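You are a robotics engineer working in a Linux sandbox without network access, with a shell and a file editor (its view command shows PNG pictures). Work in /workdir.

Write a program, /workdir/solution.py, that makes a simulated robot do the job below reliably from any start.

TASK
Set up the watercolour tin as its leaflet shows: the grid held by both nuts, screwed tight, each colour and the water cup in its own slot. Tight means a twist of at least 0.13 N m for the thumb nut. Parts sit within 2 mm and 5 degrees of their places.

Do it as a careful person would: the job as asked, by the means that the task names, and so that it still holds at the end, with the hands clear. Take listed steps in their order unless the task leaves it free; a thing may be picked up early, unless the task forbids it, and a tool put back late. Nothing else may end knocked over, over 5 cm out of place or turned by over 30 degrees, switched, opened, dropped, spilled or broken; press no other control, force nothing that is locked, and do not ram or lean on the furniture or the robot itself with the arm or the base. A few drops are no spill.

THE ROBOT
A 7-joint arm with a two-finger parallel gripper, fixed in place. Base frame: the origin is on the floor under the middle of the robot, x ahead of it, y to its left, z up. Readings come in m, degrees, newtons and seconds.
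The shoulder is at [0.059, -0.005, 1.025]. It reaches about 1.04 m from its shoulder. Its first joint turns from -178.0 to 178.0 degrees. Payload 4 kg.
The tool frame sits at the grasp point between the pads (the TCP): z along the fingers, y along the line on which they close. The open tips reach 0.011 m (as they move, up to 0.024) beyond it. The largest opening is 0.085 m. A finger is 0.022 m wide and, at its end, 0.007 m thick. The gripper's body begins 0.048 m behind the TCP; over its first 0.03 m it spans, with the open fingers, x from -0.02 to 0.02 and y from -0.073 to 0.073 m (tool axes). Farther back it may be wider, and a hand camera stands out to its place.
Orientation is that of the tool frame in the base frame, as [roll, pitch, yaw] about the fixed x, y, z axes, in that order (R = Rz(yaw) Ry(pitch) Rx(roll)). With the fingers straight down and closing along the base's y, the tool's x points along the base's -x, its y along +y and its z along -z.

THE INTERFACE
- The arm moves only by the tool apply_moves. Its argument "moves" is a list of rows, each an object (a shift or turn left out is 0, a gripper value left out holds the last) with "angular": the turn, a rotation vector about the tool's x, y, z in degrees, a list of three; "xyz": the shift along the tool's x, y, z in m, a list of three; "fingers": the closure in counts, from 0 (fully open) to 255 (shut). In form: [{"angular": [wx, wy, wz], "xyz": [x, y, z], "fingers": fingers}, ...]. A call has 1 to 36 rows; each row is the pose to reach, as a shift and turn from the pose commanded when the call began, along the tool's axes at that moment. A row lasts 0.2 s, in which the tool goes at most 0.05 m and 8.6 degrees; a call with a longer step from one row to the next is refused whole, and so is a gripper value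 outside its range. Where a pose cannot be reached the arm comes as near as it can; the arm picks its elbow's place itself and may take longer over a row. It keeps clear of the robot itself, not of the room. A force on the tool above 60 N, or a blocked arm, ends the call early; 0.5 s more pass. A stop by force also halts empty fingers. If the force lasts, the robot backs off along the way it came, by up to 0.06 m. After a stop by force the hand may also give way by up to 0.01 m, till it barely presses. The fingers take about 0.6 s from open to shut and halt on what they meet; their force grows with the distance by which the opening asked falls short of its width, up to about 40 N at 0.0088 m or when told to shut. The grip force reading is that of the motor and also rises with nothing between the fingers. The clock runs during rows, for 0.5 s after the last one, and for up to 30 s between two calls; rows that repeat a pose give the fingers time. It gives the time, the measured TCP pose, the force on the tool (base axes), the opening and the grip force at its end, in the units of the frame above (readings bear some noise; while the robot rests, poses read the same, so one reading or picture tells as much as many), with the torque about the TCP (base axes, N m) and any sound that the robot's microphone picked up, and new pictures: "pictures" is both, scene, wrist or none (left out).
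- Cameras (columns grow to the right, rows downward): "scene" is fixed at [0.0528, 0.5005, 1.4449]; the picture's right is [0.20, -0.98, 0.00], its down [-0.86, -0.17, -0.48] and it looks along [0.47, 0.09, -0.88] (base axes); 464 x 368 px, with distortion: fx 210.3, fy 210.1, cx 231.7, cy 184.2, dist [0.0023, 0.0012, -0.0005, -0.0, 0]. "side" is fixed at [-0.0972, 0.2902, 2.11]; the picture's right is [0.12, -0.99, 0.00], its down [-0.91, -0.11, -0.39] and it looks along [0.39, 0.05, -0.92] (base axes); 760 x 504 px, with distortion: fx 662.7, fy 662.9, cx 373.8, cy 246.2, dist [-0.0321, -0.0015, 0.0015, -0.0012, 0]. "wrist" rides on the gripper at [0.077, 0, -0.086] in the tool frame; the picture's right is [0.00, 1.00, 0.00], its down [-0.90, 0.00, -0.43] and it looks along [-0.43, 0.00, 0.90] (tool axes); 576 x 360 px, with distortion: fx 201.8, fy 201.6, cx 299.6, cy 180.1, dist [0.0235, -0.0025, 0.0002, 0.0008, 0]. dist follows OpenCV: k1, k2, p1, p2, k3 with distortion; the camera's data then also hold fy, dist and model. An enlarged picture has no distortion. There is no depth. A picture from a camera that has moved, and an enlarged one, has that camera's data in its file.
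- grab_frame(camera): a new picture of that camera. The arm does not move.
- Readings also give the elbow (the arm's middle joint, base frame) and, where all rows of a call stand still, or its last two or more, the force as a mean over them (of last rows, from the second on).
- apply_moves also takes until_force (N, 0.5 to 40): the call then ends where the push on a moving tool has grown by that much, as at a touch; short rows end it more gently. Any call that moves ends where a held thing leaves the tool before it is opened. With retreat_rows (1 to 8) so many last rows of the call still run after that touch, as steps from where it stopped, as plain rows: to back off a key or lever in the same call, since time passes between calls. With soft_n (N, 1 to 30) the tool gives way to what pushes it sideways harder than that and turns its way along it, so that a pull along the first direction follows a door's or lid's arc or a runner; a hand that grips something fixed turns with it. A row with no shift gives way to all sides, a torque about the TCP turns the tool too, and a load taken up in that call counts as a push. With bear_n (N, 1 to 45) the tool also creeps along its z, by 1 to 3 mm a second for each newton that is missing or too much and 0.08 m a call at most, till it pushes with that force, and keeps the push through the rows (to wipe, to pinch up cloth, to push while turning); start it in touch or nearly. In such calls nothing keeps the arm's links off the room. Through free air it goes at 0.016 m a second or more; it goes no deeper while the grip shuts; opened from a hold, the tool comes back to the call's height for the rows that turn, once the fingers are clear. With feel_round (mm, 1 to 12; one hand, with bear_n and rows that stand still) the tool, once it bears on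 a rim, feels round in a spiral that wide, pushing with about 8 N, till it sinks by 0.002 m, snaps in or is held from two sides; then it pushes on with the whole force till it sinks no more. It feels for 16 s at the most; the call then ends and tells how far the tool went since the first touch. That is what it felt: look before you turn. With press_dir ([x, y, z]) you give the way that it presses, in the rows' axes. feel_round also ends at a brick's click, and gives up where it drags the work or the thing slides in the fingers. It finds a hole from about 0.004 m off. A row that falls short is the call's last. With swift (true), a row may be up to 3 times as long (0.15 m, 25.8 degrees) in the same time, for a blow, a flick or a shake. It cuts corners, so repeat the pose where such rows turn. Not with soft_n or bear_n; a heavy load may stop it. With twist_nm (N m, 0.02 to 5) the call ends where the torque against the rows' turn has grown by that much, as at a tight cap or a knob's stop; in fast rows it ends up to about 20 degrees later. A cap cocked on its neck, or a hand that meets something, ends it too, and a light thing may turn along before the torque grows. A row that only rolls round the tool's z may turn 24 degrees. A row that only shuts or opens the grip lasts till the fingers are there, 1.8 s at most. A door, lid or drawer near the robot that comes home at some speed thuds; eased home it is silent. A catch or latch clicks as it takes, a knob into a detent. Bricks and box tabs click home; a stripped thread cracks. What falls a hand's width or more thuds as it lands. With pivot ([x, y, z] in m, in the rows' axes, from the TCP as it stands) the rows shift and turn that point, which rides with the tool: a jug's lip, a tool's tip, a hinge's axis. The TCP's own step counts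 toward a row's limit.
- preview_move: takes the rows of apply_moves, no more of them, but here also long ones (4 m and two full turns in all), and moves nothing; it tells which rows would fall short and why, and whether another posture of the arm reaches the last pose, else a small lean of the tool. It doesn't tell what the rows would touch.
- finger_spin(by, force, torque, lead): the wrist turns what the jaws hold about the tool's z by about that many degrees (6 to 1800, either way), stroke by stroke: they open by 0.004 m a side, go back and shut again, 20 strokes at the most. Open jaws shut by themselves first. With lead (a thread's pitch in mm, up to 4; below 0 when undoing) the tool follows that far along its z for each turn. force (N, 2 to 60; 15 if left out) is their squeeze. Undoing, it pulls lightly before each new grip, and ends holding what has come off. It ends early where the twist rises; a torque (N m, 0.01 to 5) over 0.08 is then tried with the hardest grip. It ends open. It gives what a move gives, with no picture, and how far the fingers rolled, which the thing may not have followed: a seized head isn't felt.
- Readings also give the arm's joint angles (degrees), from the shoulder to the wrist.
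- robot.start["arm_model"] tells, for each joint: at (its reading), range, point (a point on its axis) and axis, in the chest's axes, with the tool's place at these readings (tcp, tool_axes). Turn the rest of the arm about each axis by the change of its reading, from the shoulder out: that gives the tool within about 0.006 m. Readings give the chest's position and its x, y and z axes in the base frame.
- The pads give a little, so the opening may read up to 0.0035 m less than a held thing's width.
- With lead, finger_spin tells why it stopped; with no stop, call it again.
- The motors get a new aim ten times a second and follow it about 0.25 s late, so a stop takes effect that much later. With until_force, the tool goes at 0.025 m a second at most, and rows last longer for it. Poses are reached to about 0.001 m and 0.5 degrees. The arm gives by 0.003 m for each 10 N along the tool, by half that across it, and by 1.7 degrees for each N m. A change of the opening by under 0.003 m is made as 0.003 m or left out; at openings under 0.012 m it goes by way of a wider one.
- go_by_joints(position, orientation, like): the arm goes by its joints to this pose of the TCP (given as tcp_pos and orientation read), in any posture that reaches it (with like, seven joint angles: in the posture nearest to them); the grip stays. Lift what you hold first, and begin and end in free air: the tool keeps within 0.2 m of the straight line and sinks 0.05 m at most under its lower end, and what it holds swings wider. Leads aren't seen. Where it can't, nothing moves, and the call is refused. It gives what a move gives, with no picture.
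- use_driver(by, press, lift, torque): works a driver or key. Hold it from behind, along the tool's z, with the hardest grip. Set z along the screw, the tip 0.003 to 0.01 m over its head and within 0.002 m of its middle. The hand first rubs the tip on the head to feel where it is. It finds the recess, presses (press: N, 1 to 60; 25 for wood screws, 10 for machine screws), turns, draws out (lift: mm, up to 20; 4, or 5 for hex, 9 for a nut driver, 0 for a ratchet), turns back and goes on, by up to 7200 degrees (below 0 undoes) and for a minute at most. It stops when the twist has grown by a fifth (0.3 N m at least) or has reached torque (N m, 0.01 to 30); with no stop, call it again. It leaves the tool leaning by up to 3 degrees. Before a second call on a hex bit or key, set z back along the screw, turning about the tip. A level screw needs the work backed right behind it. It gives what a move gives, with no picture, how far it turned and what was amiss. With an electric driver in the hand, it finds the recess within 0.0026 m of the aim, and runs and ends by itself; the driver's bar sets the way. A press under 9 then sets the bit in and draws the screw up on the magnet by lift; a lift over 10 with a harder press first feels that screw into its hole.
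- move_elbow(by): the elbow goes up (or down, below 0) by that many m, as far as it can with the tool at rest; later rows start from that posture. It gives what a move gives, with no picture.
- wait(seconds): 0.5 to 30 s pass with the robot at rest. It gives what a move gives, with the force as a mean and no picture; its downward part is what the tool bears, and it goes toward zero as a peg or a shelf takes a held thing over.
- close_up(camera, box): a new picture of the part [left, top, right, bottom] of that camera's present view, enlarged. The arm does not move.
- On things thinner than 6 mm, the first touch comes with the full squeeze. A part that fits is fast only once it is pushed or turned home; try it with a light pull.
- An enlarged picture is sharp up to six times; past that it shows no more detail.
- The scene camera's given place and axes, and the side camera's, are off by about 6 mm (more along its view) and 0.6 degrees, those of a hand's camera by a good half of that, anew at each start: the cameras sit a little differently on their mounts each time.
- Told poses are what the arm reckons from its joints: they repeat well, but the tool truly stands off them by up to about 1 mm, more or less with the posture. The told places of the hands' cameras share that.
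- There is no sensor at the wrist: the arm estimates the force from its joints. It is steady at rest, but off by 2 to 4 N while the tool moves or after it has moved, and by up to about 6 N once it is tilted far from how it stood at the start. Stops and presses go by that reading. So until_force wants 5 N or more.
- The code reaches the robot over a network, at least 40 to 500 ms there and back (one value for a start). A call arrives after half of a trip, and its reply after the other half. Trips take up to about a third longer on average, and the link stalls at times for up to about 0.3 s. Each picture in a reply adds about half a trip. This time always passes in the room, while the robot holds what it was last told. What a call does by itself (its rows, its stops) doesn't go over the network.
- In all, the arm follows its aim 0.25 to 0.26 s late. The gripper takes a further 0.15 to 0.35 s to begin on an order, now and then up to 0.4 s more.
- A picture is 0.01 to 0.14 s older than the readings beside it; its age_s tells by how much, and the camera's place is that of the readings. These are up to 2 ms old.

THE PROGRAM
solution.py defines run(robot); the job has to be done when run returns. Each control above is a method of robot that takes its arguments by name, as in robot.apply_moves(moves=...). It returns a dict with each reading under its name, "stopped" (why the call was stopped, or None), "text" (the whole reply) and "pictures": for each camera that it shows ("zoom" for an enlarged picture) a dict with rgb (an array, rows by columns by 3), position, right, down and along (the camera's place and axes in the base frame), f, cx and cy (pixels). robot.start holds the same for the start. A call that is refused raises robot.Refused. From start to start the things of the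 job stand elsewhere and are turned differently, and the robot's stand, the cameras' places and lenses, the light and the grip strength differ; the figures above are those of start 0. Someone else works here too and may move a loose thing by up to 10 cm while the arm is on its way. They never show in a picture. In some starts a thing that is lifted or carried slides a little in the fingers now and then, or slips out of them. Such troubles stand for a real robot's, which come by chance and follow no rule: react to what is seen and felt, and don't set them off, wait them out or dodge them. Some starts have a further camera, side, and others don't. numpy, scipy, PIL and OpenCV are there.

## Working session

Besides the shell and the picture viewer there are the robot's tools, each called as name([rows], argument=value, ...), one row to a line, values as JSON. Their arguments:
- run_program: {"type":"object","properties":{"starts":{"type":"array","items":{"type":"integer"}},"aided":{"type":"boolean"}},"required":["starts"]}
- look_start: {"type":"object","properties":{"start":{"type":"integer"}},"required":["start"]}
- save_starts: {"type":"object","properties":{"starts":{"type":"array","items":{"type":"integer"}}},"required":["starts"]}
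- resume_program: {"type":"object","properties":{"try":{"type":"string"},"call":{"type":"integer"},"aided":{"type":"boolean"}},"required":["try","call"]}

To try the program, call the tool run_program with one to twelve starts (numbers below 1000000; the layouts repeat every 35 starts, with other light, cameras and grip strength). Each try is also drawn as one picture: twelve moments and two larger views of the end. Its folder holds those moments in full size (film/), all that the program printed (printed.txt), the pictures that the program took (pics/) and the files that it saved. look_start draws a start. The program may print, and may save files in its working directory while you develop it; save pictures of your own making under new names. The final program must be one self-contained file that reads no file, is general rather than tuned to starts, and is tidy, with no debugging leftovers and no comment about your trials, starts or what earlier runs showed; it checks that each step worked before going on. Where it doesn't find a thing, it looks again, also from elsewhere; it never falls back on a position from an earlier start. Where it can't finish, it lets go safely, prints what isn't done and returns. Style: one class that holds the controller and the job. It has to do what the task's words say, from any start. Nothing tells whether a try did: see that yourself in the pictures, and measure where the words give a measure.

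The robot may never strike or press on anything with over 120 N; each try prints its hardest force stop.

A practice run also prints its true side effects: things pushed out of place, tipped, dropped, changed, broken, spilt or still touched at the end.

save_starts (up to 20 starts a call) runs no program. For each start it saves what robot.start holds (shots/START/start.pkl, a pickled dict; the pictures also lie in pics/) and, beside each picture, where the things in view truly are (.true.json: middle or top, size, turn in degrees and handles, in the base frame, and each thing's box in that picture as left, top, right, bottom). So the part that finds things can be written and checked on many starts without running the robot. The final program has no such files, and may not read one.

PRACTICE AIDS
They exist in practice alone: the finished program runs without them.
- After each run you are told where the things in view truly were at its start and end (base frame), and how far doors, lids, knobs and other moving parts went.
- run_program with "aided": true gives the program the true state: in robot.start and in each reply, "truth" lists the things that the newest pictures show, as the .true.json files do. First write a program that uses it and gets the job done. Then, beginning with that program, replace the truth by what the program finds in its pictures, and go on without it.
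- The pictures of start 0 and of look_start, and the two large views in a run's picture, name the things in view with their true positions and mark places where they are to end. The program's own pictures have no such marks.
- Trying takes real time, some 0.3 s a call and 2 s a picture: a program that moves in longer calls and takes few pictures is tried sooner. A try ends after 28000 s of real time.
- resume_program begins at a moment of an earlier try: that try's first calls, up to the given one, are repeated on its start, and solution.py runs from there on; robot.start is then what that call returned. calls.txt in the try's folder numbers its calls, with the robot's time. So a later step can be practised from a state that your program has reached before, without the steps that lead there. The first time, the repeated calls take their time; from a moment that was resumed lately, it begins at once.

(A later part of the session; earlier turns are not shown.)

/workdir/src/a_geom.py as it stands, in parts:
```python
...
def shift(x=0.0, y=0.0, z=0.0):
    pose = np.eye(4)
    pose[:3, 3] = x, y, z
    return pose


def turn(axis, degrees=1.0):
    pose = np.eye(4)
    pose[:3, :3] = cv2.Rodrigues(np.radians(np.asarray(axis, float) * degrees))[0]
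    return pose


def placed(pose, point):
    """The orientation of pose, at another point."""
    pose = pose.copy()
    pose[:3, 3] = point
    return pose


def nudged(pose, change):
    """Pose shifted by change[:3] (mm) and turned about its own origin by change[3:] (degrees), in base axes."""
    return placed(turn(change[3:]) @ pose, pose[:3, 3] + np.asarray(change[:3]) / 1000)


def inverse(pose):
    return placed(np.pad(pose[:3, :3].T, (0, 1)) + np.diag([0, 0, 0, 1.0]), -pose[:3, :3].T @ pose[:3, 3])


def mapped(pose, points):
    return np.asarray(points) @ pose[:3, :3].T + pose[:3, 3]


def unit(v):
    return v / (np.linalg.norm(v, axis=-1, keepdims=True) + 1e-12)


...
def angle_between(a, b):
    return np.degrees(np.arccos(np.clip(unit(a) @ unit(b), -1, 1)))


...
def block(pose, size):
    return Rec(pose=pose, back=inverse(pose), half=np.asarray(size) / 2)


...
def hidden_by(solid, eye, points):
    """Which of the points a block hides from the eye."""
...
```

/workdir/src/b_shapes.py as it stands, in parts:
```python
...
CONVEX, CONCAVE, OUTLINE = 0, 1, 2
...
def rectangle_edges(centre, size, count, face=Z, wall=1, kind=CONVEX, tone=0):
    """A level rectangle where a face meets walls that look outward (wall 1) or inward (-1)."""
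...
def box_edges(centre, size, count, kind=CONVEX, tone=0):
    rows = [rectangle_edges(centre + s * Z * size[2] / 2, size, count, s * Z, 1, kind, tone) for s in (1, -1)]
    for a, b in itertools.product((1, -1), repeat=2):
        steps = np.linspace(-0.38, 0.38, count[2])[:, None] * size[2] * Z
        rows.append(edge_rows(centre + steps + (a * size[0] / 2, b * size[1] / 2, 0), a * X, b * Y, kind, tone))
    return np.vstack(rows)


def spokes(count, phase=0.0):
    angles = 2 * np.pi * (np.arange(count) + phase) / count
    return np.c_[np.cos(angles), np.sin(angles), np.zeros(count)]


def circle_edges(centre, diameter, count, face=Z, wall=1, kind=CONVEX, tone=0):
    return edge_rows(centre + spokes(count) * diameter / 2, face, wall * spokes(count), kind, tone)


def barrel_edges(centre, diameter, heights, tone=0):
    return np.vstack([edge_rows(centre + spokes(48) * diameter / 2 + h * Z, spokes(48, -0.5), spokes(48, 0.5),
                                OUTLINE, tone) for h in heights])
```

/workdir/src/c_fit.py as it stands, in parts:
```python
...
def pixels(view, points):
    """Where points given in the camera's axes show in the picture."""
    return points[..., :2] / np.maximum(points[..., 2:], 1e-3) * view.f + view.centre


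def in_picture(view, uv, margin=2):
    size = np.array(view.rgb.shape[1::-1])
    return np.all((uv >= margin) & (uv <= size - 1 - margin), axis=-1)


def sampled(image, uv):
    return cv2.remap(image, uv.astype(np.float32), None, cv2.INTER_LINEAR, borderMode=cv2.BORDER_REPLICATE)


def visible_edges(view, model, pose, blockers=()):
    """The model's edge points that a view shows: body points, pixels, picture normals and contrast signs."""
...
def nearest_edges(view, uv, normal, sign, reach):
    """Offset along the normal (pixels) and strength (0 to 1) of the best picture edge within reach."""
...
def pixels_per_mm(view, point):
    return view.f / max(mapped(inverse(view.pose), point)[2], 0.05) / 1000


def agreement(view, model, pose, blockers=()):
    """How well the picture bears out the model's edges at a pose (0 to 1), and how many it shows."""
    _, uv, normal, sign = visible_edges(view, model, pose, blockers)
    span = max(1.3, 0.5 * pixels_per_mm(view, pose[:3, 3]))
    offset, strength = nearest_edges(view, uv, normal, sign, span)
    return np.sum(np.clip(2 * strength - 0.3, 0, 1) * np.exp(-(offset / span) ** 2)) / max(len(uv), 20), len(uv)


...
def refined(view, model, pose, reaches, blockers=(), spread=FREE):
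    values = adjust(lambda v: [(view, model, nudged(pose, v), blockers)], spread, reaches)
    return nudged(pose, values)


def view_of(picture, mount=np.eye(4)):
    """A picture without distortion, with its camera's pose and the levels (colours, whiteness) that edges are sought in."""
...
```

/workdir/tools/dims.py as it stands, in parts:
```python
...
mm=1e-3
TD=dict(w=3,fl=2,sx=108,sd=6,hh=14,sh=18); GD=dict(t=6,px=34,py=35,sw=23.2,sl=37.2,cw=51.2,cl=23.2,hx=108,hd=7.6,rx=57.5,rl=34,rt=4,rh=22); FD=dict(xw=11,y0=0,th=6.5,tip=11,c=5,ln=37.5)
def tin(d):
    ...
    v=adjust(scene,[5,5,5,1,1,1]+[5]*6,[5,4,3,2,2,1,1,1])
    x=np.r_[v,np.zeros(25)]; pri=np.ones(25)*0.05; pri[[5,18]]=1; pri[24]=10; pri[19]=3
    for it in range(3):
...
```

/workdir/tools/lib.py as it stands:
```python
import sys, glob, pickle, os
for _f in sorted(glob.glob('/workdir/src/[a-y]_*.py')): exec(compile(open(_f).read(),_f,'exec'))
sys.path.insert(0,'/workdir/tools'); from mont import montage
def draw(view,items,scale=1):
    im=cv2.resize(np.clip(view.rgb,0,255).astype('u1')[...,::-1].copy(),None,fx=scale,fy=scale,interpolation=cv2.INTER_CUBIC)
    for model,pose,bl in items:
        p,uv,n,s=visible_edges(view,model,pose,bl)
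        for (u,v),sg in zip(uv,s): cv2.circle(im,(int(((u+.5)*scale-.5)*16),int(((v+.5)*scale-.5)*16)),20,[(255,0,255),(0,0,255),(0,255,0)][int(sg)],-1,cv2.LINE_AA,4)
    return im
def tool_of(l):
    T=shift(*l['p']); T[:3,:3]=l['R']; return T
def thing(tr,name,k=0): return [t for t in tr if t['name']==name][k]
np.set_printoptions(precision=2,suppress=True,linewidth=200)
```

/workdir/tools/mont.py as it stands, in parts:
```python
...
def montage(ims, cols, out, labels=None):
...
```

```bash
cd /workdir; sed -i 's/TD=dict(w=3,fl=2,sx=108,sd=6,hh=14,sh=18)/TD=dict(w=3,fl=6,sx=108,sd=6,hh=16,sh=18)/; s/pri\[\[5,18\]\]=1;/pri[[0,1,4,5,6,18]]=100;/; s/tip=11,c=5/tip=10,c=5.5/' tools/dims.py
cat >> tools/dims.py <<'E'
E
sed -i 's/^    if VF: ims/    MO[d]=x[:6]\n    if VF: ims/; s/^sets=\[\]/sets=[];MO={}/' tools/dims.py; echo "pickle.dump(MO,open('view/mounts.pkl','wb'))" >> tools/dims.py; python3 tools/dims.py | grep -v '^\(w\|fl\|hh\|sh\|px\|py\|ln\|rh\|t\) '
cat > tools/dims2.py <<'E'
exec(open('/workdir/tools/lib.py').read())
from scipy.optimize import least_squares
MO=pickle.load(open('view/mounts.pkl','rb')); mm=1e-3
def pan(d):
    w,l,h,pw,pl,ph=d*mm
    b=-0.0085
    return Rec(edges=np.vstack([box_edges((b+h/2)*Z,(w,l,h),(6,10,4),tone=1),box_edges((b+h+ph/2)*Z,(pw,pl,ph),(6,10,1),OUTLINE,-1)]),solids=[block(shift(z=b+h/2),np.array((w,l,h))-2e-4)])
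def cup(d):
    w,l,h,iw,il,_=d*mm
    return Rec(edges=np.vstack([box_edges(0*Z,(w,l,h),(12,6,6),tone=1),rectangle_edges(h/2*Z,(iw,il),(12,6),wall=-1,tone=1)]),solids=[])
def nut(d):
    D,h,hd=d[:3]*mm
    return Rec(edges=np.vstack([circle_edges(s*h/2*Z,D,32,s*Z) for s in (1,-1)]+[circle_edges(s*h/2*Z,hd,12,s*Z,-1) for s in (1,-1)]+[barrel_edges(0*Z,D,np.linspace(-.004,.004,4))]),solids=[])
K={'pan':(pan,[22,36,15,19,33,2]),'cup':(cup,[50,22,28,44,16,0]),'nut':(nut,[22,14,7,0,0,0])}
res_={k:[] for k in K}; ims=[]
for d in sorted(glob.glob('runs/008*'))+['006_start0']:
    if d[0]=='r': D=pickle.load(open(d+'/log.pkl','rb')); L=D['log']; tr=D['truth']
    else: L=[{**l,'tag':'near:'+l['tag']} for l in pickle.load(open('runs/006_start0/log.pkl','rb'))[24:30]]; tr=__import__('json').load(open('shots/0/pics/000_side.true.json'))['things']
    for l in L:
        if not l['tag'].startswith('near'): continue
        w=view_of(l['pic'],nudged(np.eye(4),MO[d]))
        t=min((t for t in tr if t['name']==l['tag'][5:]),key=lambda t:np.linalg.norm(t['centre']-l['p']))
        if t['tilt']>0 or np.linalg.norm(t['centre']-l['p'])>0.095: continue
        k=t['name'][-3:]; f,d0=K[k]; d0=np.array(d0,float)
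        P=shift(*t['centre'])@turn(Z,t['yaw']); P[2,3]=(0.74 if t['foot_top_z'][0]<.745 else .749)+{'pan':.0085,'cup':.014,'nut':.007}[k]
        P=refined(w,f(d0),P,[2,1.5,1,.7,.5],spread=[5,5,.01,.01,.01,5])
        x=np.r_[0,0,0,d0]
        for it in range(3):
            m=f(x[3:]); Q=nudged(P,[x[0],x[1],0,0,0,x[2]]); p,uv,n,s=visible_edges(w,m,Q); idx=[np.flatnonzero((m.edges[:,:3]==q).all(1))[0] for q in p]
            o,st=nearest_edges(w,uv,n,s,4); tg=uv+o[:,None]*n
            r=least_squares(lambda x:np.r_[((pixels(w,mapped(inverse(w.pose)@nudged(P,[x[0],x[1],0,0,0,x[2]]),f(x[3:]).edges[idx,:3]))-tg)*n).sum(1)*st,(x[3:]-d0)*.1],x,loss='soft_l1',f_scale=.5,max_nfev=6); x=r.x
        res_[k].append(x[3:]); 
        if d[0]!='r': ims.append(draw(w,[(m,Q,[])]))
for k,v in res_.items(): print(k,len(v),np.median(v,0),np.std(v,0))
montage(ims,3,'view/m1.png')
E
python3 tools/dims2.py
```

```text
start16 mount [-2.27  1.6  -3.13  0.13  0.33  0.14] tin [-0.18  1.59  0.05] grid [-0.35  0.4  -0.33] med res 0.195
start20 mount [-2.87  0.66 -2.36  0.15 -0.21  0.34] tin [-0.46  0.98  0.17] grid [ 0.24  0.85 -0.02] med res 0.141
start22 mount [-0.13  4.71 -3.78  0.23 -0.38  0.  ] tin [-0.94 -0.91 -0.14] grid [-0.57  0.18 -0.06] med res 0.179
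start29 mount [ 0.   -0.58 -7.38  0.18  0.51  0.13] tin [ 0.18 -0.42 -0.25] grid [ 1.68 -1.64  0.09] med res 0.135
_start4 mount [ 1.71 -1.08 -5.    0.24  0.31  0.01] tin [-0.16 -0.63 -0.22] grid [-0.13 -1.14 -0.08] med res 0.117
_start8 mount [ 0.11  3.78 -1.32  0.28  0.37  0.23] tin [ 1.16  0.47 -0.02] grid [ 1.3   1.47 -0.32] med res 0.144
_start0 mount [-3.08 -0.35  2.06 -0.18  0.15 -0.3 ] tin [-0.3   0.5   0.36] grid [-0.34  0.86  0.18] med res 0.172
sx [108.12 108.08 107.95 108.37 108.12 108.11 108.18]
sd [5.83 5.79 5.8  5.85 5.75 5.9  5.95]
sw [23.43 23.34 23.09 22.9  23.43 23.31 23.33]
sl [37.38 37.27 37.01 36.87 37.33 37.26 37.33]
cw [51.59 51.6  51.39 51.25 51.58 51.56 51.55]
cl [23.43 23.44 23.06 22.89 23.44 23.29 23.3 ]
hx [108.64 108.45 108.39 108.54 108.46 108.42 108.52]
hd [7.09 6.86 6.35 6.55 6.95 6.74 7.59]
rx [57.65 57.52 57.58 57.46 57.38 57.65 57.63]
rl [33.98 33.78 33.64 33.53 33.65 33.94 34.07]
rt [3.3  3.4  3.76 3.37 3.26 3.42 3.52]
xw [10.34 11.22 10.8  10.96 10.78 11.09 11.  ]
y0 [-0.01 -0.56  0.14 -0.11  0.06  0.1   0.  ]
th [7.04 6.5  6.61 6.42 6.66 6.46 6.5 ]
tip [ 9.05  9.76  9.86  8.62  9.21 10.23 10.  ]
c [5.93 4.75 6.08 5.53 5.01 6.02 5.5 ]
pan 5 [22.15 36.32 14.57 19.29 33.56  1.53] [0.09 0.07 0.12 0.13 0.13 0.14]
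cup 3 [50.26 22.02 27.95 44.56 16.32  0.  ] [0.14 0.01 0.26 0.02 0.09 0.  ]
nut 7 [21.77 14.47  7.22  0.    0.    0.  ] [0.35 0.37 0.16 0.   0.   0.  ]
```

View /workdir/view/m1.png

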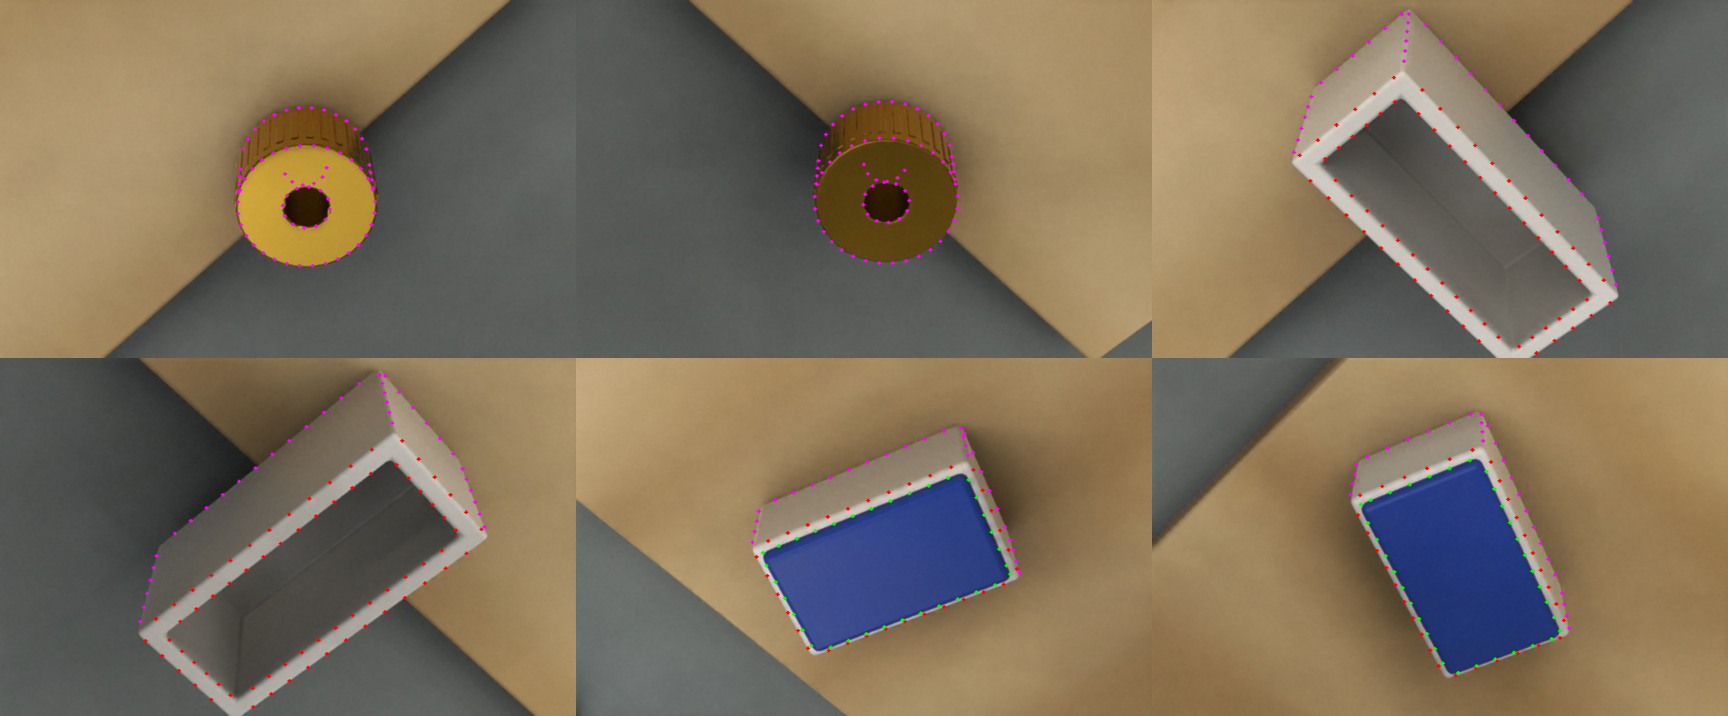

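```bash
cd /workdir; cat >> src/b_shapes.py <<'E'

# ---------------------------------------------------------------- the kit
# Tin and grid: origin under their middle, x to the right and y away from the robot. Small parts: origin in the middle.

FLOOR, RIM, STUD_TOP, STUD_X = 0.006, 0.016, 0.018, 0.108
PLATE, RIB_TOP, RIB_X = 0.006, 0.022, 0.0575
BOARD = 0.009
ROWS = ((0.035, ("yellow", "orange", "red", "pink", "purple")), (-0.035, ("blue", "teal", "green", "brown", "black")))
SLOTS = {colour: (0.034 * (k - 2), y) for y, colours in ROWS for k, colour in enumerate(colours)}


def tin_model():
    outer, inner = (0.28, 0.15), (0.274, 0.144)
    edges = [rectangle_edges(RIM * Z, outer, (40, 24), Z, 1, OUTLINE, -1),
             rectangle_edges(0 * Z, outer, (40, 24), -Z, 1, OUTLINE, -1),
             rectangle_edges(RIM * Z, inner, (40, 24), Z, -1, OUTLINE, -1),
             rectangle_edges(FLOOR * Z, inner, (40, 24), Z, -1, CONCAVE, 1)]
    for stud in (STUD_X * X, -STUD_X * X):
        edges += [circle_edges(stud + STUD_TOP * Z, 0.0059, 16, Z, 1, OUTLINE, -1),
                  barrel_edges(stud, 0.0059, np.linspace(0.009, 0.016, 4), -1)]
    return Rec(name="tin", edges=np.vstack(edges), solids=[], size=np.array([*outer, RIM]))


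def grid_model():
    edges = [rectangle_edges(PLATE * Z, (0.25, 0.122), (40, 20), tone=1),
             rectangle_edges(PLATE * Z, (0.0513, 0.0233), (10, 5), wall=-1, tone=1)]
    edges += [rectangle_edges((x, y, PLATE), (0.0233, 0.0373), (5, 8), wall=-1, tone=1) for x, y in SLOTS.values()]
    edges += [circle_edges((s * STUD_X, 0, PLATE), 0.0075, 12, wall=-1, tone=1) for s in (1, -1)]
    ribs = [block(shift(s * RIB_X, 0, RIB_TOP / 2), (0.034, 0.004, RIB_TOP)) for s in (1, -1)]
    return Rec(name="grid", edges=np.vstack(edges), solids=ribs, size=np.array([0.25, 0.122, PLATE]))


def pan_model():
    body, centre = np.array([0.022, 0.0361, 0.0147]), -0.00115 * Z
    shell = box_edges(centre, body, (6, 10, 4), tone=1)
    paint = box_edges(0.007 * Z, (0.0192, 0.0334, 0.0016), (6, 10, 1), OUTLINE, -1)
    return Rec(name="pan", edges=np.vstack([shell, paint]), solids=[block(shift(*centre), body - 2e-4)],
               size=np.array([0.022, 0.036, 0.017]), outline=box_edges(centre, body, (4, 6, 3), tone=1))


def cup_model():
    size = np.array([0.05, 0.022, 0.028])
    edges = [box_edges(0 * Z, size, (12, 6, 6), tone=1), rectangle_edges(0.014 * Z, (0.0443, 0.0163), (12, 6), wall=-1, tone=1)]
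    return Rec(name="cup", edges=np.vstack(edges), solids=[block(shift(z=-0.002), size - (2e-4, 2e-4, 0.0042))],
               size=size, outline=box_edges(0 * Z, size, (7, 4, 4), tone=1))


def nut_model():
    rims = [circle_edges(s * 0.007 * Z, 0.0218, 32, s * Z) for s in (1, -1)]
    bores = [circle_edges(s * 0.007 * Z, 0.0071, 14, s * Z, -1) for s in (1, -1)]
    edges = np.vstack(rims + bores + [barrel_edges(0 * Z, 0.0218, np.linspace(-0.0045, 0.0045, 5))])
    return Rec(name="nut", edges=edges, solids=[block(shift(), (0.015, 0.015, 0.0136))],
               size=np.array([0.022, 0.022, 0.014]), outline=np.vstack(rims)[::2])


def leaflet_model():
    """The printed face of the tent card; origin in the middle of its foot."""
    face = rectangle_edges(0.14 * Y, (0.42, 0.28), (40, 30), tone=1)
    lean = turn(X, 70)
    face[:, :9] = np.hstack([mapped(lean, face[:, k:k + 3]) for k in (0, 3, 6)])
    return Rec(name="leaflet", edges=face, solids=[], slab=lean @ shift(0, 0.14, -0.02))


TIN, GRID, PAN, CUP, NUT, LEAFLET = tin_model(), grid_model(), pan_model(), cup_model(), nut_model(), leaflet_model()


def corners(model):
    if model is NUT:
        return np.vstack([spokes(16) * 0.011 + s * 0.007 * Z for s in (1, -1)])
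    return np.array(list(itertools.product((-0.5, 0.5), repeat=3))) * model.size


def lowest(model, pose):
    return mapped(pose, corners(model))[:, 2].min()

E
cat > src/d_find.py <<'E'

# ---------------------------------------------------------------- recognising small parts

def shown_at(view, points):
    return pixels(view, mapped(inverse(view.pose), points))


def ground_point(view, uv, height):
    """Where the rays through pixels meet a level plane."""
    flat = (np.asarray(uv, float) - view.centre) / view.f
    ray = np.concatenate([flat, np.ones_like(flat[..., :1])], axis=-1) @ view.pose[:3, :3].T
    return view.pose[:3, 3] + ray * (height - view.pose[2, 3]) / np.minimum(ray[..., 2:], -0.05)


def resting_turns(model):
    """Orientations in which a part may lie: on any face, flat or propped on an edge."""
    props = [turn(axis, angle) for axis in spokes(8) for angle in (15, 30)]
    if model is NUT:
        return np.array([np.eye(4)] + [turn(axis, angle) for axis in spokes(20) for angle in (18, 36, 55, 72, 90)])
    faces = [np.eye(4)] + props + [p @ face for face in (turn(X, 90), turn(Y, 90)) for p in [np.eye(4)] + props[::4]]
    return np.array([turn(Z, yaw) @ face for yaw in range(0, 180, 10) for face in faces])


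def edge_maps(view, point):
    """Blurred edge strength around a point for eight directions, at 0.75 mm a pixel, as a small view."""
    zoom = 1 / (0.75 * pixels_per_mm(view, point))
    corner = shown_at(view, point) * zoom - 80
    source = cv2.GaussianBlur(view.rgb, (0, 0), 0.5 / zoom) if zoom < 0.8 else view.rgb
    patch = cv2.warpAffine(source, np.c_[zoom * np.eye(2), -corner], (160, 160), borderMode=cv2.BORDER_REPLICATE)
    level = cv2.blur(patch.mean(2), (9, 9)) + 25
    gx, gy = (cv2.Scharr(patch, -1, *order) / 16 for order in ((1, 0), (0, 1)))
    maps = np.array([np.linalg.norm(gx * c + gy * s, axis=2) / level for c, s, _ in spokes(16)[:8]])
    maps = np.maximum(maps - np.roll(maps, 4, axis=0), 0)
    maps = [cv2.GaussianBlur(cv2.dilate(m / (m + 0.15), np.ones((2, 2))), (0, 0), 0.9) for m in maps]
    return Rec(maps=np.array(maps), f=view.f * zoom, centre=view.centre * zoom - corner)


def rough_poses(view, model, point, ground, count=10):
    """The likeliest poses of a part that shows near point and rests at about the height ground."""
    small, turns, rows = edge_maps(view, point), resting_turns(model), model.outline
    heights = ground - (turns[:, 2, :3] @ corners(model).T).min(1)
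    centres = np.array([ground_point(view, shown_at(view, point), h) for h in heights])
    to_camera = view.pose[:3, :3].T @ turns[:, :3, :3]
    points, n1, n2 = (np.einsum("hij,nj->hni", to_camera, rows[:, k:k + 3]) for k in (0, 3, 6))
    points += mapped(inverse(view.pose), centres)[:, None]
    facing = [np.clip(-(unit(points) * n).sum(2) * 5, 0, 1) for n in (n1, n2)]
    weight = np.maximum(*facing) - 0.4 * np.minimum(*facing)
    uv = pixels(small, points)
    along = pixels(small, points + 1e-3 * np.cross(n1, n2)) - uv
    weight *= np.linalg.norm(along, axis=2)
    bins = np.rint(np.arctan2(along[..., 0], -along[..., 1]) * 8 / np.pi).astype(int) % 8
    cells = np.clip(np.rint(uv).astype(int), 18, 141)
    offsets = np.array(list(itertools.product(range(-18, 19, 2), repeat=2)))
    index = (bins * 160 + cells[..., 1]) * 160 + cells[..., 0]
    flat, steps = small.maps.ravel(), offsets[:, 1] * 160 + offsets[:, 0]
    scores = np.array([w @ flat[i[:, None] + steps] / w.sum() for w, i in zip(weight, index)])
    poses = []
    for k in np.argsort(-scores.max(1))[:count]:
        moved = shown_at(view, centres[k]) + offsets[scores[k].argmax()] * view.f / small.f
        poses.append(placed(turns[k], ground_point(view, moved, heights[k])))
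    return poses


def face_colours(view, pose, points, normals, blockers=()):
    """Colours of the surface points that the view shows."""
    points, normals = mapped(pose, points), np.broadcast_to(normals, np.shape(points)) @ pose[:3, :3].T
    uv = shown_at(view, points)
    keep = in_picture(view, uv) & ((unit(view.pose[:3, 3] - points) * normals).sum(1) > 0.15)
    for solid in blockers:
        keep &= ~hidden_by(solid, view.pose[:3, 3], points)
    return sampled(view.rgb, uv[keep][None])[0] if keep.any() else np.zeros((0, 3))


def face_points(size, axis, sign):
    points = np.array(list(itertools.product((-0.33, -0.11, 0.11, 0.33), repeat=2)))
    return np.insert(points, axis, sign * 0.5, axis=1) * size


def saturation(rgb):
    return 1 - rgb.min(-1) / (rgb.max(-1) + 1e-6)


def looks_right(view, model, pose, blockers=()):
    """Share of the visible surface that has the part's own colour: brass, or even white."""
    if model is NUT:
        ring = spokes(16)
        points = np.vstack([ring * 0.011, ring * 0.007 + 0.007 * Z, ring * 0.007 - 0.007 * Z])
        rgb = face_colours(view, pose, points, np.vstack([ring, ring * 0 + Z, ring * 0 - Z]), blockers)
        good = [(saturation(rgb) > 0.5) & (rgb[:, 0] > 0.92 * rgb[:, 1]) & (rgb[:, 1] > 0.45 * rgb[:, 0])]
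    else:
        good = []
        for axis, sign in ((0, 1), (0, -1), (1, 1), (1, -1), (2, -1)):
            rgb = face_colours(view, pose, face_points(model.size - 0.002 * Z, axis, sign), sign * np.eye(3)[axis], blockers)
            if len(rgb):
                level = rgb.max(1) / np.median(rgb.max(1))
                good.append((saturation(rgb / view.white) < 0.36) & (np.abs(level - 1) < 0.3) & (rgb.max(1) > 40))
    good = np.concatenate(good + [[True]])
    return good.mean()


def judged(view, model, pose, blockers=()):
    """A sighting of a part, with a score from 0 to 1."""
    score = agreement(view, model, pose, blockers)[0] * (0.3 + 0.7 * looks_right(view, model, pose, blockers))
    return Rec(model=model, pose=pose, score=score, paint=paint_of(view, pose, blockers) if model is PAN else None)


def polished(view, model, pose, blockers=()):
    """The best fit from a rough pose, which may have the part the wrong way up."""
    shell = Rec(edges=model.outline, solids=[])
    pose = refined(view, shell, pose, (2, 1.5, 1), blockers, (5, 5, 3, 12, 12, 12))
    flipped = pose @ turn(X, 180) @ shift(z=0.0023 if model is PAN else 0)
    return max((judged(view, model, refined(view, model, p, (1, 0.7, 0.5), blockers, (5, 5, 3, 10, 10, 10)), blockers)
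                for p in ((pose,) if model is NUT else (pose, flipped))), key=lambda s: s.score)


def recognise(view, point, ground, models=(PAN, CUP, NUT), blockers=()):
    """The part that best explains the picture near a point."""
    sightings = [polished(view, model, pose, blockers)
                 for model in models for pose in rough_poses(view, model, point, ground)]
    for sighting in sightings:
        sighting.score *= 1 - np.clip((abs(lowest(sighting.model, sighting.pose) - ground) - 0.012) / 0.03, 0, 1)
    best = max(sightings, key=lambda s: s.score)
    if best.model is NUT and best.pose[2, 2] < 0:
        best.pose = best.pose @ turn(X, 180)
    return best


def paint_of(view, pose, blockers=()):
    """Colour of a pan's paint against the white of its shell, and how much of the paint shows."""
    rgb = face_colours(view, pose, face_points((0.019, 0.033, 0.016), 2, 1), Z, blockers)
    share = 1.0
    if not len(rgb):
        rim = rectangle_edges(0.0071 * Z, (0.0192, 0.0334), (5, 8))
        rgb, share = face_colours(view, pose, rim[:, :3], rim[:, 6:9], list(blockers) + [block(pose @ shift(z=-0.00115), (0.022, 0.036, 0.0147))]), 0.3
    if len(rgb) < 3:
        return Rec(rgb=np.ones(3), share=0.0)
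    return Rec(rgb=np.median(rgb, axis=0) / view.white, share=share)

E
cat > tools/tfind.py <<'E'
exec(open('/workdir/tools/lib.py').read())
import time
MO=pickle.load(open('view/mounts.pkl','rb')); rng=np.random.default_rng(0); ims=[];lab=[]
for d in sorted(glob.glob('runs/008*')):
    D=pickle.load(open(d+'/log.pkl','rb')); L=D['log']; tr=D['truth']
    w=view_of([l for l in L if l['tag']=='survey'][1]['pic']); t=thing(tr,'studio paint tin')
    white=np.median(sampled(w.rgb,shown_at(w,np.array(t['centre'])+rng.normal(0,.02,(50,3))*[1,1,0])[None])[0],0); print(d,white)
    for l in L:
        if l['tag'][:3] not in('far','nea'): continue
        w=view_of(l['pic'],nudged(np.eye(4),MO[d])); w.white=white
        c=[t for t in tr if t['name']==l['tag'].split(':')[1]]; t=min(c,key=lambda t:np.linalg.norm(shown_at(w,np.array(t['centre']))-[288,179]))
        if not in_picture(w,shown_at(w,np.array(t['centre'])),60) or l['tag'][0]=='n' and np.linalg.norm(t['centre']-l['p'])>0.095: continue
        t0=time.time(); pt=np.array(t['centre'])+rng.uniform(-.007,.007,3)*[1,1,0]
        S=[recognise(w,pt,0.744,(m,)) for m in (PAN,CUP,NUT)]; s=max(S,key=lambda s:s.score)
        tilt=angle_between(s.pose[:3,2],Z); e=(s.pose[:3,3]-t['centre'])*1000
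        bad=s.model.name!=t['name'][-3:] or abs(tilt-t['tilt'])>6 or s.score<.7 or sorted(x.score for x in S)[1]>s.score-.15
        if bad: print(d[-2:],l['tag'][:12],np.array([x.score for x in S]),'tilt %.0f/%d'%(tilt,t['tilt']),e,'%.1fs'%(time.time()-t0))
        if bad:
            im=draw(w,[(s.model,s.pose,[])]); u=shown_at(w,np.array(t['centre'])); r=int(32*pixels_per_mm(w,pt))
            ims.append(cv2.resize(cv2.getRectSubPix(im,(2*r,2*r),tuple(map(float,u))),(260,260))); lab.append(d[-2:]+l['tag'])
        ALL=globals().setdefault('ALL',[]); ALL.append((t['name'],l['tag'][0],s.score,*e,tilt-t['tilt'],s.paint))
for k in 'fn':
  for n in ('pan','cup','nut'):
    a=np.array([x[2:7] for x in ALL if x[1]==k and x[0][-3:]==n]); print(k,n,len(a),np.median(a,0),a.std(0))
if ims: montage(ims[:21],7,'view/m1.png',lab)
E
time python3 tools/tfind.py
```

```text
runs/008_start16 [254.78 254.83 254.77]
16 far:water cu [0.87 0.99 0.14] tilt 180/0 [-0.57  0.84 -0.48] 0.7s
16 far:orange p [0.65 0.42 0.3 ] tilt 87/90 [ 0.09  0.39 -1.39] 0.7s
runs/008_start20 [247.41 239.73 231.62]
runs/008_start22 [199.99 201.09 188.94]
22 far:water cu [0.83 0.96 0.32] tilt 1/0 [-1.45  1.12 -0.33] 0.8s
runs/008_start29 [214.24 224.7  223.37]
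29 far:thumb nu [0.53 0.31 0.27] tilt 79/0 [-3.98  4.07 13.24] 0.8s
29 far:black pa [0.91 0.67 0.14] tilt 178/0 [ 0.29 -0.46 -2.13] 1.0s
29 near:water c [0.43 0.58 0.28] tilt 27/20 [ 2.33 -1.47  6.22] 0.8s
runs/008_start4 [246.96 242.85 235.72]
t4 far:water cu [0.6  0.74 0.28] tilt 89/90 [-2.31 -2.28 -2.62] 0.8s
t4 far:black pa [0.97 0.61 0.18] tilt 179/0 [-0.83 -1.38 -2.91] 0.8s
runs/008_start8 [250.15 247.38 235.16]
t8 far:thumb nu [0.33 0.24 0.56] tilt 75/90 [-1.44 -0.5   4.88] 0.8s
f pan 30 [ 0.9   0.07 -0.56 -0.5   0.33] [ 0.07  1.27  1.28  2.87 44.54]
f cup 6 [ 0.96 -0.97  0.83 -2.01 -0.19] [ 0.08  0.63  1.26  1.1  67.03]
f nut 12 [ 0.81 -1.61 -0.62 -2.94  0.75] [ 0.13  1.12  1.68  5.79 22.55]
n pan 8 [ 0.94  0.06 -0.63  1.04  0.2 ] [0.05 0.48 0.93 1.72 0.36]
n cup 3 [ 0.96 -0.23 -0.82  1.88  0.47] [0.18 1.24 1.38 2.49 3.08]
n nut 6 [ 0.87 -0.66 -0.29 -1.43  0.7 ] [0.05 0.39 1.24 0.47 0.45]
real	0m55.934s
user	0m54.022s
sys	0m0.410s
```

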